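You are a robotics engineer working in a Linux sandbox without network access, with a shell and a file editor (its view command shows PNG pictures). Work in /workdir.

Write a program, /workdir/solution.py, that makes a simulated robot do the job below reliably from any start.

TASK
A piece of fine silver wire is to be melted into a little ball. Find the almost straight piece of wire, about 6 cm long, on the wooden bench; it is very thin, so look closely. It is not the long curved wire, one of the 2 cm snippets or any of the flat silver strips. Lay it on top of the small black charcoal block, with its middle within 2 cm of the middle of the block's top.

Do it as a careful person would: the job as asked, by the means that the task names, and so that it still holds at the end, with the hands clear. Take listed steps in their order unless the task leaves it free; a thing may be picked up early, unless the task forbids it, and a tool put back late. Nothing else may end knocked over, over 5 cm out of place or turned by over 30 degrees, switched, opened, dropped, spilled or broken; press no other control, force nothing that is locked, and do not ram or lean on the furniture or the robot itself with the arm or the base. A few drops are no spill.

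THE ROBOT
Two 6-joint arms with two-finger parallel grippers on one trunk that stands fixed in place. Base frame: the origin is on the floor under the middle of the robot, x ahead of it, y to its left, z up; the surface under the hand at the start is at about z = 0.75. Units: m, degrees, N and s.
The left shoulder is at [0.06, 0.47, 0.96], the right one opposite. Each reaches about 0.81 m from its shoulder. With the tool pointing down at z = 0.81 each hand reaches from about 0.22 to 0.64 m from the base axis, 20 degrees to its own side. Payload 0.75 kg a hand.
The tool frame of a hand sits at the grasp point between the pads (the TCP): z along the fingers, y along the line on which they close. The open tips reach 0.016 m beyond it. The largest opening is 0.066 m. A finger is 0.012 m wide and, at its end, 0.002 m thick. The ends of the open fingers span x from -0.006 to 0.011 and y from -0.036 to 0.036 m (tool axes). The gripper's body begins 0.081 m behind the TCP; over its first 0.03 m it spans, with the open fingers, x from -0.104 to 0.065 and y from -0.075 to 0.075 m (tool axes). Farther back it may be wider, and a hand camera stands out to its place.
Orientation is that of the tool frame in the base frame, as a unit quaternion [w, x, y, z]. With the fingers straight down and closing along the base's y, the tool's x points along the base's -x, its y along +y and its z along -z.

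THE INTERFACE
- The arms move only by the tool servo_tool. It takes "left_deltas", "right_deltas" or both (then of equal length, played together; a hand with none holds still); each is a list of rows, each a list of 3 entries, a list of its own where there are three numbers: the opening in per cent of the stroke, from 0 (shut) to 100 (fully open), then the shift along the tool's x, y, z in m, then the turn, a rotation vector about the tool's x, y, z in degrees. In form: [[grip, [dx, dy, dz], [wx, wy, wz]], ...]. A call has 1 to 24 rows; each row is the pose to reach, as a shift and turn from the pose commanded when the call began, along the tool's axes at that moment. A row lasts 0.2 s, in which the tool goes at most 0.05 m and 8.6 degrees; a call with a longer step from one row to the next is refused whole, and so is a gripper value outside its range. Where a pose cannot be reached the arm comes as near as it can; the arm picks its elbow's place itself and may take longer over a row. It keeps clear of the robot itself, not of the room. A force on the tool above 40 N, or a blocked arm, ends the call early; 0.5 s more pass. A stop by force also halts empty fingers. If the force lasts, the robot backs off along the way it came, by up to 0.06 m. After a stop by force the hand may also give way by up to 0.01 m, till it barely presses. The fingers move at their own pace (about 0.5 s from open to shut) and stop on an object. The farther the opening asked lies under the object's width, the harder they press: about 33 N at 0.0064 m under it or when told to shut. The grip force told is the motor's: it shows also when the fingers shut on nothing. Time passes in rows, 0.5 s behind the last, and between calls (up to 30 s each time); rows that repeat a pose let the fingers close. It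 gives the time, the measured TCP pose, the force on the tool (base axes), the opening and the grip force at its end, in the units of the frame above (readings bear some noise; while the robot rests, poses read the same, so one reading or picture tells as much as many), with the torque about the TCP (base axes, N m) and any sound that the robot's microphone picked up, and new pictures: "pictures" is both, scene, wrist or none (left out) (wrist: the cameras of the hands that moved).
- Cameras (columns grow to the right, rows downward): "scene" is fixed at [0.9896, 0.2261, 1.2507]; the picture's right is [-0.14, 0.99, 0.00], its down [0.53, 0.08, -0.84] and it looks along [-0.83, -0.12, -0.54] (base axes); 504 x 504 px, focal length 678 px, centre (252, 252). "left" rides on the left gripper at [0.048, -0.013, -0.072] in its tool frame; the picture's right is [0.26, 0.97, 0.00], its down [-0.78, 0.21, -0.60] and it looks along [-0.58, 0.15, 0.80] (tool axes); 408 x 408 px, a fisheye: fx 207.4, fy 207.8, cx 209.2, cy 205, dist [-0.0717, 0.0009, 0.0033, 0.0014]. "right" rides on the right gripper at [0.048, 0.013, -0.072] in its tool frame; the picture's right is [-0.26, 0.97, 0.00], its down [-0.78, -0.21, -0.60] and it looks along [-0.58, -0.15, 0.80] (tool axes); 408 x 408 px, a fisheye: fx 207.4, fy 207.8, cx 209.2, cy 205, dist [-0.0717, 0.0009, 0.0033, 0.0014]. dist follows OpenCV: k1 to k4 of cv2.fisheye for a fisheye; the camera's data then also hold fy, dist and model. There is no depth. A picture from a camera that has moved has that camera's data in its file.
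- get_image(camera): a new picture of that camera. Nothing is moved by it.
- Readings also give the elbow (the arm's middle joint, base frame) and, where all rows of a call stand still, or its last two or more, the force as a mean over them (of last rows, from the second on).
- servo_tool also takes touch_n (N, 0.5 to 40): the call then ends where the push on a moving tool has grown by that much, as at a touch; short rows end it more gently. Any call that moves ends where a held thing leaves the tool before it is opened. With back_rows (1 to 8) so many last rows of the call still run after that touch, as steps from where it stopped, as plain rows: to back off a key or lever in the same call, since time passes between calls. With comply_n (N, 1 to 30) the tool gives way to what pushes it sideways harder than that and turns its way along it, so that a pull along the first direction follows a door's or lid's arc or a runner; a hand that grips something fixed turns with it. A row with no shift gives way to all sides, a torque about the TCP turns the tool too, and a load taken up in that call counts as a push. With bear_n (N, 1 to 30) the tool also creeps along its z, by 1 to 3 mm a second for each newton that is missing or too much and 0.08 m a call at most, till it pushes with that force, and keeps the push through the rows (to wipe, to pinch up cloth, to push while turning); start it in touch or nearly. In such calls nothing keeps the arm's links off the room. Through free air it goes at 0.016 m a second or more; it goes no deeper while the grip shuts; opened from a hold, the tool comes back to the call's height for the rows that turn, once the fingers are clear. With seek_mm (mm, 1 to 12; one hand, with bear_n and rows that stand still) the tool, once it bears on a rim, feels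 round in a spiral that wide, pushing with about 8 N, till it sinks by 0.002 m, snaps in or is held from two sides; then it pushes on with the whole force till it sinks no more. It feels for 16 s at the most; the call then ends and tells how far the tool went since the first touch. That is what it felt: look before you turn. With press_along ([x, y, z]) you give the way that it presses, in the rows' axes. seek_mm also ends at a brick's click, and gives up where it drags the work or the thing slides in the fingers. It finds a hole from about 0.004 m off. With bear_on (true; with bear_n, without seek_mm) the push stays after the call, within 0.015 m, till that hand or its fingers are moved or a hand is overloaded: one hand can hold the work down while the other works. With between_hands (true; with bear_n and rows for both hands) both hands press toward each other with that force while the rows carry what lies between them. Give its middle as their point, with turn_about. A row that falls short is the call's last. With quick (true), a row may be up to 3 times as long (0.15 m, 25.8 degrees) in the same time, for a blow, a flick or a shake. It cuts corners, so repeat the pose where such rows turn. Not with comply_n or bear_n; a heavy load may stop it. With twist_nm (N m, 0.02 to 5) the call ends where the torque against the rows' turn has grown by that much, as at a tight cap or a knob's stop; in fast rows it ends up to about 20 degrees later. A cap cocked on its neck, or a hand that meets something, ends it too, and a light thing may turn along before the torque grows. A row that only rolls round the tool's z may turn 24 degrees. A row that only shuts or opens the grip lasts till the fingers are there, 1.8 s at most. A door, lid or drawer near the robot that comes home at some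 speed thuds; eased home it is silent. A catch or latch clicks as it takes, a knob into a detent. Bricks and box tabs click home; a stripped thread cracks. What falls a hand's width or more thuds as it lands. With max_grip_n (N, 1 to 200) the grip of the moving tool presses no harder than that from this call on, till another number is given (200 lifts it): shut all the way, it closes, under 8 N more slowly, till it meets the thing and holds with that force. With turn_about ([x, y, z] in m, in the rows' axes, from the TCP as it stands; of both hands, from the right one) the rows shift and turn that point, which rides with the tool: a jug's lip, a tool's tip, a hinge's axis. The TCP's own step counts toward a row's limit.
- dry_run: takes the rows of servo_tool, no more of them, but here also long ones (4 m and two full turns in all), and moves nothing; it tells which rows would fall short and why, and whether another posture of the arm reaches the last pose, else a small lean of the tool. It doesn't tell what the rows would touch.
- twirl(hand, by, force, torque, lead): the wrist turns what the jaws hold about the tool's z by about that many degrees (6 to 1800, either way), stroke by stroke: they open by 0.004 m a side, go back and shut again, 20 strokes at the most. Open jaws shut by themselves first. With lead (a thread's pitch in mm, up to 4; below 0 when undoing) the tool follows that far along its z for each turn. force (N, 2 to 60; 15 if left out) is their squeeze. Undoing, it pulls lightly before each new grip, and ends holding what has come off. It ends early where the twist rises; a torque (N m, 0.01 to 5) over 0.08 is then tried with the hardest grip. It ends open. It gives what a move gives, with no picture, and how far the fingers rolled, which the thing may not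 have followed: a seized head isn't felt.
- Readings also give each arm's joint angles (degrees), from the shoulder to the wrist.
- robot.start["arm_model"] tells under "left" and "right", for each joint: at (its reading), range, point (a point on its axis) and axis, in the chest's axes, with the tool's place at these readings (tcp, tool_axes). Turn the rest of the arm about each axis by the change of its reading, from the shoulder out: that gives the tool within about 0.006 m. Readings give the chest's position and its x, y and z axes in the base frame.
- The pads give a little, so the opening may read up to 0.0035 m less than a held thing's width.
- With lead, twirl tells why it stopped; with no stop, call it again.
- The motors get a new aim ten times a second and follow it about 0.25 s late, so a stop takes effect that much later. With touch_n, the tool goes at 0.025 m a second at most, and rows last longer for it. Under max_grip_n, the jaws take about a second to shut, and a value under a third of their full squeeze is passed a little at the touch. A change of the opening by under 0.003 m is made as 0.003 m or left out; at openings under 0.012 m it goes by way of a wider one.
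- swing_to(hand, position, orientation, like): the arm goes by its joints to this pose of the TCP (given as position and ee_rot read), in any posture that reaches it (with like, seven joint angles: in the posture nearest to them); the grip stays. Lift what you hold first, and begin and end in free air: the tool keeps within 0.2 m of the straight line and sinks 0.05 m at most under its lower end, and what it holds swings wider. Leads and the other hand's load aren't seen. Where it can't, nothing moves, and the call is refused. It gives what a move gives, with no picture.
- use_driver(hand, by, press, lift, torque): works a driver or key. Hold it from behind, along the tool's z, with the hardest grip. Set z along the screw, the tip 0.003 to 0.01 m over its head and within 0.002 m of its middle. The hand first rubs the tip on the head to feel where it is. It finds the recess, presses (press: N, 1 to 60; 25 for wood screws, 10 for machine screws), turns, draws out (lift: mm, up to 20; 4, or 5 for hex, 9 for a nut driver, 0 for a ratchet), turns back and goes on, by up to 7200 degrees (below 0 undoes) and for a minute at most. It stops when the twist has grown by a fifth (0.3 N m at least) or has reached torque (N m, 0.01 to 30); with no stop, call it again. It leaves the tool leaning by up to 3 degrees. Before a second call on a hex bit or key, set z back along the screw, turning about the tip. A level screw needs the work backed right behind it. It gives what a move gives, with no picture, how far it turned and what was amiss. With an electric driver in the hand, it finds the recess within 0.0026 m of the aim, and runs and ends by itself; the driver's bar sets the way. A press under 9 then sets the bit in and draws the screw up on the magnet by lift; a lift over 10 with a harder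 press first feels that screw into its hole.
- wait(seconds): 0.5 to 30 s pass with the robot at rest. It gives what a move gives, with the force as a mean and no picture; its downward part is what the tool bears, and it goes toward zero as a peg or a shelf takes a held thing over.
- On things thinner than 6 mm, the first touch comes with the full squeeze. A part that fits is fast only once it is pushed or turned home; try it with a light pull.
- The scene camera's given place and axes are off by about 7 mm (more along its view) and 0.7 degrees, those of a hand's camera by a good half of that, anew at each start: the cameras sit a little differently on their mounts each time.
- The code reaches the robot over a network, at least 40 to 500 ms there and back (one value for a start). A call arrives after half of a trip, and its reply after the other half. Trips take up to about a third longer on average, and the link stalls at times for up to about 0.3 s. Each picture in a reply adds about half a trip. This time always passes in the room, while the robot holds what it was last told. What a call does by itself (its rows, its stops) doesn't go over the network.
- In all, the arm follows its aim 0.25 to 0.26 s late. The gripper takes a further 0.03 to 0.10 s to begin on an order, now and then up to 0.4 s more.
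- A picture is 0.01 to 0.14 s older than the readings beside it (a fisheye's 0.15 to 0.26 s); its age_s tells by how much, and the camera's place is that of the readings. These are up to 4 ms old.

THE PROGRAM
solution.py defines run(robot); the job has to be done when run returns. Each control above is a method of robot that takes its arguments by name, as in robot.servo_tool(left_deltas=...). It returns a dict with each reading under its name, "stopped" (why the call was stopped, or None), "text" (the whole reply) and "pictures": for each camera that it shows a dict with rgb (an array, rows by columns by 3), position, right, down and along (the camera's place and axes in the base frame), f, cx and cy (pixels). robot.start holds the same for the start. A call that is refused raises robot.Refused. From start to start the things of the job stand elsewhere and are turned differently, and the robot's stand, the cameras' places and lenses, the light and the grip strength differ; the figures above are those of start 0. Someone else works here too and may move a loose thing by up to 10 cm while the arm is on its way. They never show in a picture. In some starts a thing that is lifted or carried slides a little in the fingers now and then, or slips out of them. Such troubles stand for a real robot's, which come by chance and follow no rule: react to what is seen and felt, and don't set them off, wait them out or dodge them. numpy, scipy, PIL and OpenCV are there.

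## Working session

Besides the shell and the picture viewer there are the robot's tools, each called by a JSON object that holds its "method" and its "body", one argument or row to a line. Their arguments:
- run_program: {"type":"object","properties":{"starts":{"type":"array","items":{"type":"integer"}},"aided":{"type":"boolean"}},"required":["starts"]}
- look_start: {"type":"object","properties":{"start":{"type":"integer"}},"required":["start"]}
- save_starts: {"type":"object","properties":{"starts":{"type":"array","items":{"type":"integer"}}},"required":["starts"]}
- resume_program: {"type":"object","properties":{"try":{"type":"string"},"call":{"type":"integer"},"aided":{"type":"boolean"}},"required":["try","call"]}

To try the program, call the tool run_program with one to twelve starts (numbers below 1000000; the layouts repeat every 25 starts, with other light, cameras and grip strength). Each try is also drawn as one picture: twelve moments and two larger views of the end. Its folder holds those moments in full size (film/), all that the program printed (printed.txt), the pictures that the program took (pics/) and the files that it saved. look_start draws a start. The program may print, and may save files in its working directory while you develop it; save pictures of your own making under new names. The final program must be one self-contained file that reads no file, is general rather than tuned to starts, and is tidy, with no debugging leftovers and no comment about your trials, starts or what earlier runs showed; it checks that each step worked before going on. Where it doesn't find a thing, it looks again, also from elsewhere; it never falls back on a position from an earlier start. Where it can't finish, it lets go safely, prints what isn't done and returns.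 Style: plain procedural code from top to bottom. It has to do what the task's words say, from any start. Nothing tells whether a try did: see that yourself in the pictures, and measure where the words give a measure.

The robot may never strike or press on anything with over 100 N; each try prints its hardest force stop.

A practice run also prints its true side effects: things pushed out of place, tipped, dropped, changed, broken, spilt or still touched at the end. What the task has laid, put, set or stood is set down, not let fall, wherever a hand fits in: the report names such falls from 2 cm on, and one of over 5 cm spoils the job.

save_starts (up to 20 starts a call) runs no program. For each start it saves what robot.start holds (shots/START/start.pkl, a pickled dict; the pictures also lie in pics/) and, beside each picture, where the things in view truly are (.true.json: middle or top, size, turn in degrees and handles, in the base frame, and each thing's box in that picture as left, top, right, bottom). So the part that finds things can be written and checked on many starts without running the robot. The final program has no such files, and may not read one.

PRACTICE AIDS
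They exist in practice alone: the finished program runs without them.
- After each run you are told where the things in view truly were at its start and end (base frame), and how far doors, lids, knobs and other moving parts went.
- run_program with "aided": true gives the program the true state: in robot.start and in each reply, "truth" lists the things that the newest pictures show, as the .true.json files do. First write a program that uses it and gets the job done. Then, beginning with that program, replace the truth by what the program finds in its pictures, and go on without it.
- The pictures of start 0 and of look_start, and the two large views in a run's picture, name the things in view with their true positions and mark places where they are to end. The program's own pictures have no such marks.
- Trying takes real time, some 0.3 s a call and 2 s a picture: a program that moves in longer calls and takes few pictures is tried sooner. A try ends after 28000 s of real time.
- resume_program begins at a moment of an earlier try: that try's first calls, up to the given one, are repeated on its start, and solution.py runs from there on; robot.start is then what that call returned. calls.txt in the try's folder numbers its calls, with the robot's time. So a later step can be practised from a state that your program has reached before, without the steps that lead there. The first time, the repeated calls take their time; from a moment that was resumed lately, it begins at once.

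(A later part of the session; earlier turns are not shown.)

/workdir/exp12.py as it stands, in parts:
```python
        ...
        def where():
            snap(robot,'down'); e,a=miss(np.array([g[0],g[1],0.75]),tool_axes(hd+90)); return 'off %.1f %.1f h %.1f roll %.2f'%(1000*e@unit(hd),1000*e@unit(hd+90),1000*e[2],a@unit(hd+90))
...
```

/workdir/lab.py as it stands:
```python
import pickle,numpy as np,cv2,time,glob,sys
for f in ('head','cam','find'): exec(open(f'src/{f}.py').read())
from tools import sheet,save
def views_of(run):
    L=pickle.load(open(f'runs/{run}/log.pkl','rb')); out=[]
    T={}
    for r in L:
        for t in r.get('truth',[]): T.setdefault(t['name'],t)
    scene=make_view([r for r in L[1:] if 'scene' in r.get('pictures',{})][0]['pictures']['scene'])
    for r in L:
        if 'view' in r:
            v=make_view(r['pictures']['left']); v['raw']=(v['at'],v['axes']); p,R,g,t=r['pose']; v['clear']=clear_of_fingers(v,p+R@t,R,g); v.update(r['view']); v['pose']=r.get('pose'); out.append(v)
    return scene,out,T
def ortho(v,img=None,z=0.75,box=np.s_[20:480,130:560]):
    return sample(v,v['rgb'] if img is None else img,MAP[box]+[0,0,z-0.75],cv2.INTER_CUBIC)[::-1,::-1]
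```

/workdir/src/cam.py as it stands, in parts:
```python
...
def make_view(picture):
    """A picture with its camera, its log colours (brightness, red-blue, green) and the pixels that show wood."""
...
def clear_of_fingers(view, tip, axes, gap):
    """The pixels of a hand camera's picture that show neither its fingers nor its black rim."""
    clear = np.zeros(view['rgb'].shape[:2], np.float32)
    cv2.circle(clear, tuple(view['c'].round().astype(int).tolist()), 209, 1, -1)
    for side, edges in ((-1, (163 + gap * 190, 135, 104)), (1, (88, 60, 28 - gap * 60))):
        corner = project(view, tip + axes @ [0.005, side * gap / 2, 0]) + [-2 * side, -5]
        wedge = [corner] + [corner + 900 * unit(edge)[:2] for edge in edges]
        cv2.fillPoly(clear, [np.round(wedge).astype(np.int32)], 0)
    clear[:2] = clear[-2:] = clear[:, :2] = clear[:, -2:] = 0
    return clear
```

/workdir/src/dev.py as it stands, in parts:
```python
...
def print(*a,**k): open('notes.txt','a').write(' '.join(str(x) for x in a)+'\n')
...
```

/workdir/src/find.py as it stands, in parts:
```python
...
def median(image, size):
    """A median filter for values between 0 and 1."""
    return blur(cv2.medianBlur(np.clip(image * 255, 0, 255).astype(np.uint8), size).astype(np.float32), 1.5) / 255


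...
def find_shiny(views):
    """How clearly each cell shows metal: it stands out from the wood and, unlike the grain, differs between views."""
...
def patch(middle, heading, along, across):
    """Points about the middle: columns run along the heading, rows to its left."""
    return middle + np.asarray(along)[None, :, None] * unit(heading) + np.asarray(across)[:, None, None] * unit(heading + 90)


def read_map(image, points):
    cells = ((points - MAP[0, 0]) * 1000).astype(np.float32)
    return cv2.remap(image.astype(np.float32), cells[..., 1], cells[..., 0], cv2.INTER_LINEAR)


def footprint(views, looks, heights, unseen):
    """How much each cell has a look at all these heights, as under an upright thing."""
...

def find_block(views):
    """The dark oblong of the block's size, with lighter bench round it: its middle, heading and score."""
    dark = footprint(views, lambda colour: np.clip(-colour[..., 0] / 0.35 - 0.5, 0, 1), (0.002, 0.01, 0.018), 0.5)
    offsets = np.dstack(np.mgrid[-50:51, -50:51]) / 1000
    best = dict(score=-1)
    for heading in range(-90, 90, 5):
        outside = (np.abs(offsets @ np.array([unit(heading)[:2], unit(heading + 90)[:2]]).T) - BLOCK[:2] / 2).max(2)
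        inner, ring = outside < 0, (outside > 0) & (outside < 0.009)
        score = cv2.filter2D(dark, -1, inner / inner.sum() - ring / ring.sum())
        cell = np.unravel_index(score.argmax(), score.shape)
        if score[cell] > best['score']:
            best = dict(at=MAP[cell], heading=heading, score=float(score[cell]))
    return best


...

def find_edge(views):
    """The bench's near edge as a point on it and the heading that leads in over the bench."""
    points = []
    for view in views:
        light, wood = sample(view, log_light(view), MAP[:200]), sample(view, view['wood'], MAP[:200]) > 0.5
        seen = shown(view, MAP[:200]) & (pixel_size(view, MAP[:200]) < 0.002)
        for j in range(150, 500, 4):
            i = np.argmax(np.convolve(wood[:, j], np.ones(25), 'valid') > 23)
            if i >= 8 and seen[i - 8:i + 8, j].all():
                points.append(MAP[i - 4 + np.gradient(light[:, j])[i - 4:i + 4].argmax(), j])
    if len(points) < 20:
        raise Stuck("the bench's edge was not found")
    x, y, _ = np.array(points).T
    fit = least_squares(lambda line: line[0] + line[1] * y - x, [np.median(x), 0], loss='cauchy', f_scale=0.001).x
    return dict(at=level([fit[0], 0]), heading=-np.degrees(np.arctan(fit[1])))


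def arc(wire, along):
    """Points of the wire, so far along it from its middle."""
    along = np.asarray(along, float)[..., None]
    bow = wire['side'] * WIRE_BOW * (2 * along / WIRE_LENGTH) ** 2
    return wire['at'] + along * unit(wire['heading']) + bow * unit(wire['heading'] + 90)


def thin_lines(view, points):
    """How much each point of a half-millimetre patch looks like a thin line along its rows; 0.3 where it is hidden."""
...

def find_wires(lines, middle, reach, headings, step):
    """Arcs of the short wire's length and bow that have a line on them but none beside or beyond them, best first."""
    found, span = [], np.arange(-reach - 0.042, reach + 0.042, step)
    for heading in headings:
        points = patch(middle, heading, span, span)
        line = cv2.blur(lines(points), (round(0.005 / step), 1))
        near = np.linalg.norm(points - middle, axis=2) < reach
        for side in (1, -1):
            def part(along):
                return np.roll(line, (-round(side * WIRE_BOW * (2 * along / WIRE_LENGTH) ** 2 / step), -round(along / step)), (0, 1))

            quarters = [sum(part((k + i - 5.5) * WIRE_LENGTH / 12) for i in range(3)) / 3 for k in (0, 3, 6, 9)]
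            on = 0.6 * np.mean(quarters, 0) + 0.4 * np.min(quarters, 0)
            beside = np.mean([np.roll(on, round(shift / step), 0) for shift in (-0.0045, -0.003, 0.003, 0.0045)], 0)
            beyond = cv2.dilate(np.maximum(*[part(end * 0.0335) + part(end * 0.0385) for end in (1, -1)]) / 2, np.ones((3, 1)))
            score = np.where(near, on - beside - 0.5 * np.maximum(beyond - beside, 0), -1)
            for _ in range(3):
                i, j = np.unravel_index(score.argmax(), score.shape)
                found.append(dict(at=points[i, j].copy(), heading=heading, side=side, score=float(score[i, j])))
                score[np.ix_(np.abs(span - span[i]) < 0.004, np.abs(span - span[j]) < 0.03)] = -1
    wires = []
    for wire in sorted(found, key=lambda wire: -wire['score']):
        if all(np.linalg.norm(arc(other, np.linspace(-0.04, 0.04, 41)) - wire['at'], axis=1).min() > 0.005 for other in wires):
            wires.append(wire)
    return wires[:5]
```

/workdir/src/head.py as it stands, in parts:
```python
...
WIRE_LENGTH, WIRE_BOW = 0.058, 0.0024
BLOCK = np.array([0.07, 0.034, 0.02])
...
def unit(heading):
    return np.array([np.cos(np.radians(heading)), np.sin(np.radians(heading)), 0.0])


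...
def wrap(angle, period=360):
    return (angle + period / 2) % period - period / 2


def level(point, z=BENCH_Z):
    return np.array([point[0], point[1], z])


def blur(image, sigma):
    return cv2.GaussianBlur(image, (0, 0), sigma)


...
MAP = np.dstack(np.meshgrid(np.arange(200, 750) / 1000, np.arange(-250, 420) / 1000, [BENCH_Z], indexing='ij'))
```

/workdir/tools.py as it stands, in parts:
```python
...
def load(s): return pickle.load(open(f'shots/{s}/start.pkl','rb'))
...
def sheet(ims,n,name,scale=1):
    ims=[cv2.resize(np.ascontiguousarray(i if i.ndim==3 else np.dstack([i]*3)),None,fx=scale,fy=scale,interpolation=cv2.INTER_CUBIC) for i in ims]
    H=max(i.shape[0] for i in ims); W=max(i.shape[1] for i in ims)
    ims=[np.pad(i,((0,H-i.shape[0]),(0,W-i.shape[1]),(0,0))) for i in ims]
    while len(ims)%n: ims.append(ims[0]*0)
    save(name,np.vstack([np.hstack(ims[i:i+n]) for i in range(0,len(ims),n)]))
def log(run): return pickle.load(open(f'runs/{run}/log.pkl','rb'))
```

View /workdir/tmp/a.png

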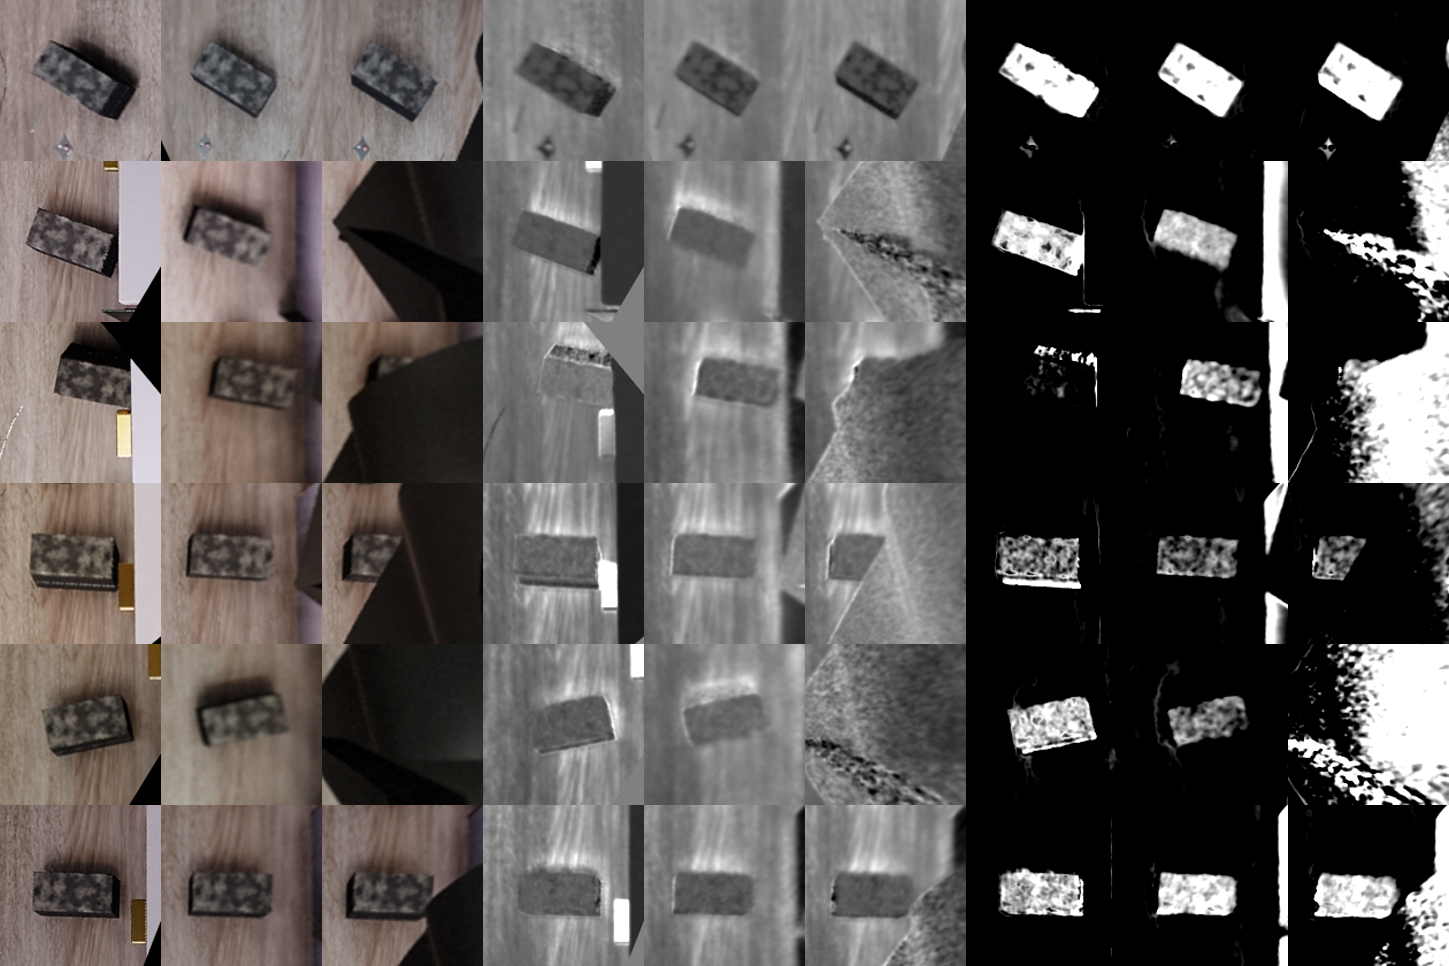

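```bash
cd /workdir; python3 - <<'E'
s=open('src/cam.py').read()
s=s.replace("(163 + gap * 190, 135, 104)), (1, (88, 60, 28 - gap * 60))","(163 + gap * 190, 135, 91 + gap * 200)), (1, (98 - gap * 150, 60, 28 - gap * 60))")
open('src/cam.py','w').write(s)
s=open('src/find.py').read()
i=s.index("def find_block"); j=s.index("def find_edge")
s=s[:i]+'''def dark_grey(colour):
    return np.clip(-colour[..., 0] / 0.8, 0, 0.5) + np.clip(-colour[..., 1] / 0.2, -0.3, 0.5)


def teal(colour):
    return (colour[..., 1] < -0.7) & (colour[..., 2] > 0.15)


def find_block(views):
    """The dark grey oblong of the block's size, with bench on at least three sides: its middle, heading and score."""
    grey = footprint(views, dark_grey, (0.002, 0.01, 0.018), 0.4)
    offsets = np.dstack(np.mgrid[-50:51, -50:51]) / 1000
    best = dict(score=-1)
    for heading in range(-90, 90, 5):
        along, across = offsets @ unit(heading)[:2], offsets @ unit(heading + 90)[:2]

        def mean(left, right, low, high):
            inside = (along > left) & (along < right) & (across > low) & (across < high)
            return cv2.filter2D(grey, -1, inside / inside.sum())

        a, b = BLOCK[:2] / 2
        sides = np.sort([mean(a, a + 0.009, -b, b), mean(-a - 0.009, -a, -b, b),
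                         mean(-a, a, b, b + 0.009), mean(-a, a, -b - 0.009, -b)], 0)
        score = mean(-a, a, -b, b) - 0.6 * sides.mean(0) - 0.4 * sides[2]
        cell = np.unravel_index(score.argmax(), score.shape)
        if score[cell] > best['score']:
            best = dict(at=MAP[cell], heading=heading, score=float(score[cell]))
        best['all'] = np.maximum(score, ALL[0] if heading > -90 else -1); ALL[0] = best['all']  # dev
    return best
ALL = [0]  # dev


def find_torch(views):
    """Where the blowtorch stands, by its teal tank; None if it is not seen."""
    tank = blur(footprint(views, teal, HH, 0), 8)
    return MAP[np.unravel_index(tank.argmax(), tank.shape)] if tank.max() > 0.05 else None


'''+s[j:]
s=s.replace("""            beyond = cv2.dilate(np.maximum(*[part(end * 0.0335) + part(end * 0.0385) for end in (1, -1)]) / 2, np.ones((3, 1)))""",
"""            beyond = np.maximum(*[part(end * 0.0335) + part(end * 0.0385) for end in (1, -1)]) / 2
            beyond = cv2.dilate(beyond, np.ones((3, 1)))""")
s+='''

def shiny_lines(shiny, points):
    """The same for a millimetre patch of the map."""
    metal = np.minimum(read_map(shiny, points), 8)
    sides = np.maximum(*[np.roll(cv2.blur(metal, (5, 1)), shift, 0) for shift in (2, -2)])
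    return cv2.dilate(np.clip((metal - sides) / (0.6 + 0.35 * sides), 0, 1), np.ones((1, 3)))
'''
open('src/find.py','w').write(s)
E
cat > tmp/l.py <<'E'
exec(open('lab.py').read())
for s in (0,1,4,5,6,8,9,10,11,12,13,14):
    sc,vs,T=views_of(f'040_start{s}'); t=time.time()
    B=find_block([sc]+vs); tb=np.array(T['charcoal block']['centre']); off=B['at']-tb
    A=B['all'].copy(); A[np.linalg.norm(MAP-B['at'],axis=2)<0.05]=-1; r=lambda v:np.round(v[:2]*1000).astype(int).tolist()
    tos=[]
    for HH in ((0.026,0.088),(0.022,0.095),(0.03,0.08)):
        to=find_torch([sc]+vs); tos.append(r(to-off-T['torch igniter button']['centre']) if to is not None else None)
    t1=time.time()
    e=find_shiny(vs)
    W=find_wires(lambda P:shiny_lines(e,P),level([0.44,0.09]),0.23,np.arange(-90,90,2.5),0.001)
    tw=np.array(T['short silver wire']['centre']); 
    print(s,'block',r(off),round(wrap(B['heading']-T['charcoal block']['yaw'],180)),round(B['score'],2),'next %.2f'%A.max(),'torch',tos,'|',' '.join('%.2f%s'%(w['score'],'*'+str(r(w['at']-tw))+str(w['heading']) if np.linalg.norm(w['at']-tw-off*[1,1,0])<0.015 else str(r(w['at']))) for w in W[:3]))
E
python3 tmp/l.py
```

```text
0 block [-6, -3] -2 0.69 next 0.41 torch [[-3, 7], [-7, 6], [4, 8]] | 0.76*[-10, -5]-67.5 0.75[409, 69] 0.61[407, 23]
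1 block [-8, 1] -1 0.58 next 0.51 torch [[4, 8], [2, 8], [6, 8]] | 0.73*[-12, 2]-67.5 0.70[407, 76] 0.63[406, 35]
4 block [-10, -2] 0 0.5 next 0.43 torch [[4, 5], [0, 6], [7, 5]] | 0.73[404, 122] 0.62*[-12, -9]-65.0 0.60[400, 67]
5 block [-22, 2] 0 0.46 next 0.43 torch [[-3, 10], [-7, 9], [4, 13]] | 0.67[397, 122] 0.66[383, 189] 0.63*[-21, 1]-67.5
6 block [6, 1] -5 0.56 next 0.45 torch [[1, 4], [-4, 3], [6, 5]] | 0.82*[2, 0]-67.5 0.78[420, 73] 0.66[462, -47]
8 block [-95, -286] 39 0.43 next 0.41 torch [[107, 277], [102, 276], [114, 274]] | 0.71[531, 135] 0.69[430, 57] 0.61[447, 256]
9 block [-7, -8] -4 0.49 next 0.43 torch [[2, 4], [-1, 5], [4, 5]] | 0.74[403, 119] 0.73*[-13, -7]-67.5 0.65[357, -73]
10 block [13, 0] -6 0.59 next 0.43 torch [[5, 13], [2, 13], [7, 11]] | 0.77*[14, -1]-65.0 0.71*[26, 7]-72.5 0.57[480, 304]
11 block [-7, 5] -2 0.62 next 0.45 torch [[4, 9], [3, 10], [6, 9]] | 0.82*[-8, 3]-67.5 0.65[409, 78] 0.60[408, 34]
12 block [6, -1] 0 0.69 next 0.44 torch [[5, 6], [0, 5], [13, 2]] | 0.82*[3, -6]-65.0 0.81[421, 116] 0.70[419, 78]
13 block [3, -4] -4 0.46 next 0.42 torch [[0, 9], [-1, 4], [4, 13]] | 0.75*[-2, -3]-67.5 0.65[306, 107] 0.57[467, 122]
14 block [2, -4] 1 0.51 next 0.48 torch [[2, 4], [-2, 5], [5, 4]] | 0.79*[-5, -5]-67.5 0.67[414, 68] 0.62[411, 21]
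```

```bash
cd /workdir; python3 - <<'E'
s=open('src/find.py').read()
s=s.replace("teal, HH, 0","teal, (0.024, 0.092), 0")
s=s.replace('''    offsets = np.dstack''','''    top = footprint(views, lambda colour: colour[..., 0], (BLOCK[2],), 0)
    mottled = np.clip(np.abs(blur(top, 1) - median((top + 3) / 4, 15) * 4 + 3) / 0.1, 0, 1) * (grey > 0.4)
    offsets = np.dstack''')
s=s.replace("def mean(left, right, low, high):","def mean(left, right, low, high, image=grey):").replace("cv2.filter2D(grey, -1, inside","cv2.filter2D(image, -1, inside")
s=s.replace("- 0.4 * sides[2]\n","- 0.4 * sides[2]\n        score *= 0.5 + mean(0.006 - a, a - 0.006, 0.006 - b, b - 0.006, mottled)\n")
i=s.index("            def part(along)"); j=s.index("            for _ in range(3):")
s=s[:i]+'''            def part(along, bow):
                across = side * bow * (2 * along / WIRE_LENGTH) ** 2
                return np.roll(line, (-round(across / step), -round(along / step)), (0, 1))

            def fit(bow):
                quarters = [sum(part((k + i - 5.5) * WIRE_LENGTH / 12, bow) for i in range(3)) / 3 for k in (0, 3, 6, 9)]
                return 0.6 * np.mean(quarters, 0) + 0.4 * np.min(quarters, 0)

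            on, curved = fit(WIRE_BOW), cv2.dilate(fit(2.6 * WIRE_BOW), np.ones((round(0.004 / step) + 1, 5)))
            beside = np.mean([np.roll(on, round(shift / step), 0) for shift in (-0.0045, -0.003, 0.003, 0.0045)], 0)
            beyond = np.maximum(*[part(end * 0.0335, WIRE_BOW) + part(end * 0.0385, WIRE_BOW) for end in (1, -1)]) / 2
            beyond = np.maximum(cv2.dilate(beyond, np.ones((3, 1))) - beside, 0)
            score = np.where(near, on - beside - 0.5 * beyond - np.maximum(curved - 0.75 * on, 0), -1)
'''+s[j:]
open('src/find.py','w').write(s)
E
cat > tmp/l.py <<'E'
exec(open('lab.py').read())
for s in (0,1,4,5,6,8,9,10,11,12,13,14):
    sc,vs,T=views_of(f'040_start{s}'); t=time.time()
    B=find_block([sc]+vs); tb=np.array(T['charcoal block']['centre']); off=B['at']-tb
    A=B['all'].copy(); A[np.linalg.norm(MAP-B['at'],axis=2)<0.05]=-1; r=lambda v:np.round(v[:2]*1000).astype(int).tolist()
    t1=time.time()
    e=find_shiny(vs)
    W=find_wires(lambda P:shiny_lines(e,P),level([0.44,0.09]),0.23,np.arange(-90,90,2.5),0.001)
    tw=np.array(T['short silver wire']['centre']); 
    print(s,'block',r(off),round(wrap(B['heading']-T['charcoal block']['yaw'],180)),round(B['score'],2),'next %.2f'%A.max(),r(MAP[np.unravel_index(A.argmax(),A.shape)]),'|',' '.join('%.2f%s'%(w['score'],'*'+str(r(w['at']-tw))+str(w['heading']) if np.linalg.norm(w['at']-tw-off*[1,1,0])<0.015 else str(r(w['at']))) for w in W[:3]),round(t1-t),round(time.time()-t1))
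E
python3 tmp/l.py
```

```text
0 block [-6, -3] -2 0.85 next 0.44 [609, 269] | 0.76*[-10, -5]-67.5 0.65[409, 69] 0.56[654, 83] 7 4
1 block [-8, 1] -1 0.74 next 0.49 [688, -165] | 0.73*[-12, 2]-67.5 0.70[407, 76] 0.63[580, 9] 7 4
4 block [-10, -3] 0 0.61 next 0.41 [572, -19] | 0.70[404, 122] 0.62*[-12, -9]-65.0 0.60[400, 67] 7 4
5 block [-22, 2] 0 0.6 next 0.40 [554, -16] | 0.67[397, 122] 0.66[383, 189] 0.63*[-21, 1]-67.5 7 5
6 block [6, 1] -5 0.71 next 0.46 [584, -68] | 0.82*[2, 0]-67.5 0.74[420, 73] 0.66[462, -47] 7 5
8 block [13, -19] -1 0.44 next 0.37 [704, -168] | 0.71*[13, -20]-67.5 0.69[430, 57] 0.61[447, 256] 7 4
9 block [-7, -8] -4 0.62 next 0.42 [576, -24] | 0.74[403, 119] 0.73*[-13, -7]-67.5 0.65[357, -73] 7 5
10 block [13, 0] -6 0.75 next 0.45 [595, -13] | 0.77*[14, -1]-65.0 0.66*[26, 7]-72.5 0.57[480, 304] 7 4
11 block [-7, 5] -2 0.8 next 0.47 [548, -165] | 0.82*[-8, 3]-67.5 0.63[409, 78] 0.52[402, 197] 7 4
12 block [6, -2] 0 0.89 next 0.44 [587, -19] | 0.82*[3, -6]-65.0 0.81[421, 116] 0.58[377, -69] 6 4
13 block [4, -4] -4 0.57 next 0.39 [740, 273] | 0.75*[-2, -3]-67.5 0.65[306, 107] 0.57[467, 122] 7 4
14 block [2, -4] 1 0.63 next 0.41 [505, -186] | 0.79*[-5, -5]-67.5 0.67[414, 68] 0.56[253, 55] 7 4
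```

```bash
cd /workdir; cat > tmp/l.py <<'E'
exec(open('lab.py').read())
ims=[]
for s,c in ((12,[0.41,0.09]),(4,[0.39,0.09]),(10,[0.41,0.10])):
    sc,vs,T=views_of(f'040_start{s}')
    e=find_shiny(vs)
    W=find_wires(lambda P:shiny_lines(e,P),level(c),0.08,np.arange(-90,90,2.5),0.001)
    sp=np.arange(-0.1,0.1,0.00025); sx=np.arange(-0.05,0.05,0.00025)
    P=patch(level(c),0,sx,sp); im=np.dstack([np.clip(read_map(e,P)/8,0,1)*255]*3).astype('u1').copy()
    for w,col in zip(W[:3],[(255,0,0),(0,255,0),(0,128,255)]):
        for p in arc(w,np.linspace(-.029,.029,12)): cv2.circle(im,(int((p[0]-c[0]+.05)/.00025),int((p[1]-c[1]+.1)/.00025)),2,col,-1)
    print([round(w['score'],2) for w in W]); ims.append(im)
sheet(ims,3,'tmp/a.png',0.9)
E
python3 tmp/l.py
```

```text
[0.82, 0.7, 0.55, 0.48, 0.41]
[0.63, 0.58, 0.47, 0.44, 0.41]
[0.78, 0.61, 0.58, 0.48, 0.45]
```

View /workdir/tmp/a.png

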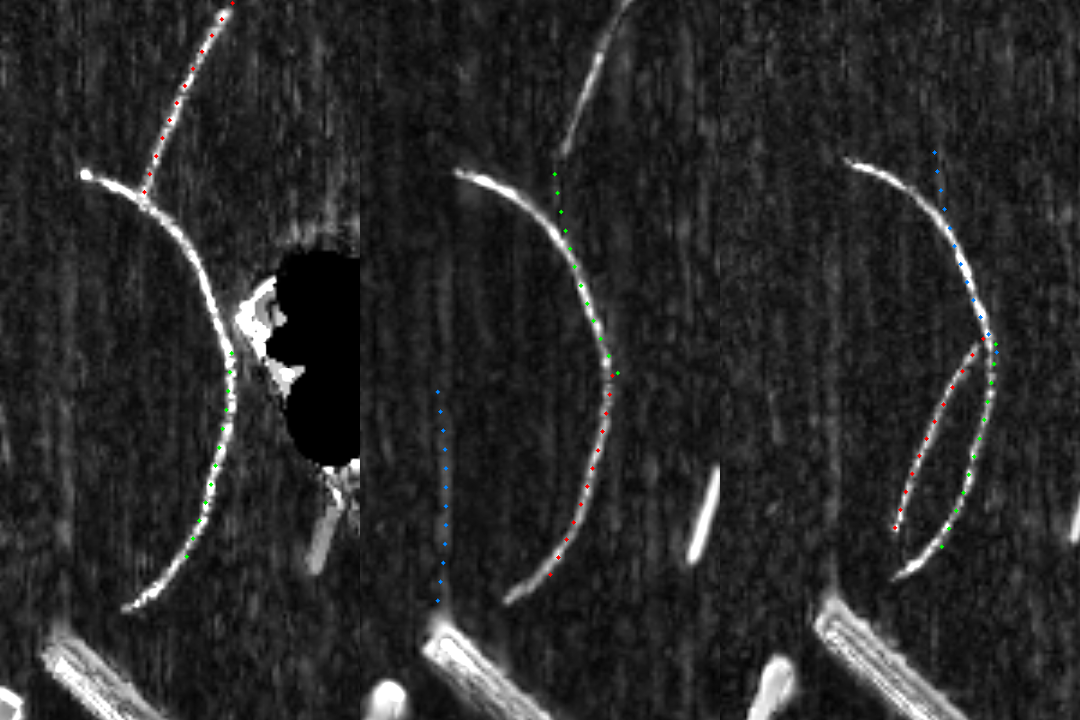

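```bash
cd /workdir; python3 - <<'E'
s=open('src/find.py').read()
i=s.index("def find_wires"); j=s.index("def shiny_lines")
s=s[:i]+'''def runs_on(lines, wire, step):
    """How strongly a line goes on past the ends of this arc, straight or round a bend, as on the long wire."""
    along, across = np.arange(0.003, 0.016, step), np.arange(-10, 11) * step
    ends = [max(lines(patch(arc(wire, end * WIRE_LENGTH / 2), wire['heading'] + 90 - 90 * end + bend, along, across))[8:13].mean(1).max()
                for bend in range(-50, 51, 10)) for end in (1, -1)]
    return 0.6 * max(min(ends) - 0.3, 0) + 0.2 * max(max(ends) - 0.3, 0)


def find_wires(lines, middle, reach, headings, step):
    """Arcs of the short wire's length and bow that have a line on them but none beside or beyond them, best first."""
    found, span = [], np.arange(-reach - 0.042, reach + 0.042, step)
    for heading in headings:
        points = patch(middle, heading, span, span)
        line = cv2.blur(lines(points), (round(0.005 / step), 1))
        near = np.linalg.norm(points - middle, axis=2) < reach
        for side in (1, -1):
            def part(along):
                across = side * WIRE_BOW * (2 * along / WIRE_LENGTH) ** 2
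                return np.roll(line, (-round(across / step), -round(along / step)), (0, 1))

            quarters = [sum(part((k + i - 5.5) * WIRE_LENGTH / 12) for i in range(3)) / 3 for k in (0, 3, 6, 9)]
            on = 0.6 * np.mean(quarters, 0) + 0.4 * np.min(quarters, 0)
            beside = np.mean([np.roll(on, round(shift / step), 0) for shift in (-0.0045, -0.003, 0.003, 0.0045)], 0)
            beyond = cv2.dilate(np.maximum(*[part(end * 0.0335) + part(end * 0.0385) for end in (1, -1)]) / 2, np.ones((3, 1)))
            score = np.where(near, on - beside - 0.5 * np.maximum(beyond - beside, 0), -1)
            for _ in range(3):
                i, j = np.unravel_index(score.argmax(), score.shape)
                found.append(dict(at=points[i, j].copy(), heading=heading, side=side, score=float(score[i, j])))
                score[np.ix_(np.abs(span - span[i]) < 0.004, np.abs(span - span[j]) < 0.03)] = -1
    wires = []
    for wire in sorted(found, key=lambda wire: -wire['score']):
        taken = [arc(other, np.linspace(-0.04, 0.04, 41)) for other in wires]
        if len(wires) < 12 and all(np.linalg.norm(points - wire['at'], axis=1).min() > 0.003 for points in taken):
            wires.append(dict(wire, score=wire['score'] - runs_on(lines, wire, step)))
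    return sorted(wires, key=lambda wire: -wire['score'])


'''+s[j:]
s=s.replace("(metal - sides) / (0.6 + 0.35 * sides)","(metal - sides - 0.4) / (0.6 + 0.35 * sides)")
open('src/find.py','w').write(s)
E
cat > tmp/l.py <<'E'
exec(open('lab.py').read())
r=lambda v:np.round(v[:2]*1000).astype(int).tolist()
for s in (0,1,4,5,6,8,9,10,11,12,13,14):
    sc,vs,T=views_of(f'040_start{s}'); t1=time.time()
    e=find_shiny(vs)
    W=find_wires(lambda P:shiny_lines(e,P),level([0.44,0.09]),0.23,np.arange(-90,90,2.5),0.001)
    tw=np.array(T['short silver wire']['centre']); 
    print(s,' '.join('%.2f%s'%(w['score'],'*'+str(r(w['at']-tw))+str(w['heading']) if np.linalg.norm(w['at']-tw)<0.026 and abs(w['heading']+66)<4 else str(r(w['at']))) for w in W[:4]),round(time.time()-t1))
# close-ups of earlier runs
for run in ('019_start10','019_start13','019_start2','019_start8','019_start38','039_start3','038_start7','021_start8'):
    L=pickle.load(open(f'runs/{run}/log.pkl','rb')); n=0
    for q in L:
        if 'view' in q and 'left' in q.get('pictures',{}):
            v=make_view(q['pictures']['left']); v.update(q['view'])
            if v['at'][2]>0.9 or n>1: continue
            n+=1; c=level(v['at'])
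            W=find_wires(lambda P:thin_lines(v,P),c,0.08,np.arange(-90,90,2.5),0.0005)
            print(run,' '.join('%.2f%s%d'%(w['score'],r(w['at']),w['heading']) for w in W[:3]))
E
python3 tmp/l.py
```

```text
0 0.87*[-9, -6]-67.5 0.41[294, -69] 0.40[528, 61] 0.40[443, 72] 3
1 0.83*[-13, 3]-67.5 0.47[395, 193] 0.47[465, 216] 0.43[246, 64] 3
4 0.65*[-12, -9]-65.0 0.46[243, 101] 0.41[288, -28] 0.40[361, -76] 3
5 0.59*[-21, 0]-67.5 0.51[356, -74] 0.46[514, -104] 0.40[430, 126] 3
6 0.83*[2, 0]-67.5 0.50[462, -48] 0.44[303, -68] 0.42[619, -26] 3
8 0.64*[13, -20]-67.5 0.42[521, 254] 0.39[598, 140] 0.38[465, 58] 3
9 0.76*[-13, -7]-67.5 0.55[357, -73] 0.45[284, -21] 0.43[381, 274] 3
10 0.59*[15, -2]-65.0 0.36[540, -105] 0.31[388, -59] 0.30[277, 1] 4
11 0.94*[-8, 4]-67.5 0.51[399, 195] 0.41[575, 192] 0.40[536, 51] 4
12 0.85*[4, -7]-65.0 0.45[377, -71] 0.43[467, 117] 0.41[491, -118] 3
13 0.66*[-1, -4]-67.5 0.47[306, 107] 0.43[432, 280] 0.34[349, -38] 3
14 0.89*[-5, -4]-67.5 0.46[296, -88] 0.41[409, 192] 0.41[489, 164] 3
019_start10 0.48[424, 207]42 0.41[419, 118]-65 0.22[414, 157]-47
019_start10 0.57[430, 213]42 0.44[420, 118]-65 0.23[461, 140]-72
019_start13 0.58[422, 86]-67 0.42[464, 130]-70 0.22[447, 156]-45
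019_start13 0.47[464, 130]-70 0.33[421, 88]-65 0.31[447, 155]-42
019_start2 0.75[344, 126]-67 0.29[382, 144]42 0.28[391, 146]42
019_start2 0.65[344, 126]-67 0.39[390, 152]40 0.21[276, 122]82
019_start8 0.62[488, 194]37 0.60[532, 134]-67 0.34[499, 257]40
019_start8 0.67[489, 195]37 0.56[530, 137]-67 0.26[504, 146]85
019_start38 0.83[419, 75]-67 0.48[462, 120]-67 0.45[443, 182]40
019_start38 0.55[465, 108]-75 0.41[438, 175]40 0.25[444, 144]-42
039_start3 0.72[342, -4]-65 0.24[402, 12]55 0.19[392, 3]37
039_start3 0.72[353, -41]-70 0.20[333, -80]-87 0.20[337, -72]-90
038_start7 0.83[341, 200]-67 0.29[335, 203]-90 0.20[339, 196]-82
038_start7 0.90[327, 161]-47 0.24[357, 97]-80 0.14[306, 133]-85
021_start8 0.66[531, 135]-67 0.56[489, 196]37 0.26[503, 146]87
021_start8 0.68[530, 135]-67 0.54[493, 198]37 0.31[455, 170]45
```

```bash
cd /workdir; ls runs/040_start5/film | head -20; cat > tmp/l.py <<'E'
import cv2,glob,numpy as np
from tools import *
ims=[]
for f in sorted(glob.glob('runs/039_start3/film/*.png'))[3:5]+sorted(glob.glob('runs/040_start9/film/*.png'))[6:8]+sorted(glob.glob('runs/040_start5/film/*.png'))[7:9]:
    im=cv2.imread(f)[...,::-1]; print(f,im.shape); ims.append((255*(im/255.)**0.55).astype('u1'))
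sheet(ims,3,'tmp/a.png',1)
E
python3 tmp/l.py
```

```text
00_0s.png
01_5s.png
02_5s.png
03_13s.png
04_13s.png
05_19s.png
06_19s.png
07_25s.png
08_25s.png
09_30s.png
10_30s.png
11_30s.png
runs/039_start3/film/03_59s.png (400, 640, 3)
runs/039_start3/film/04_76s.png (400, 640, 3)
runs/040_start9/film/06_18s.png (400, 640, 3)
runs/040_start9/film/07_25s.png (400, 640, 3)
runs/040_start5/film/07_25s.png (400, 640, 3)
runs/040_start5/film/08_25s.png (400, 640, 3)
```

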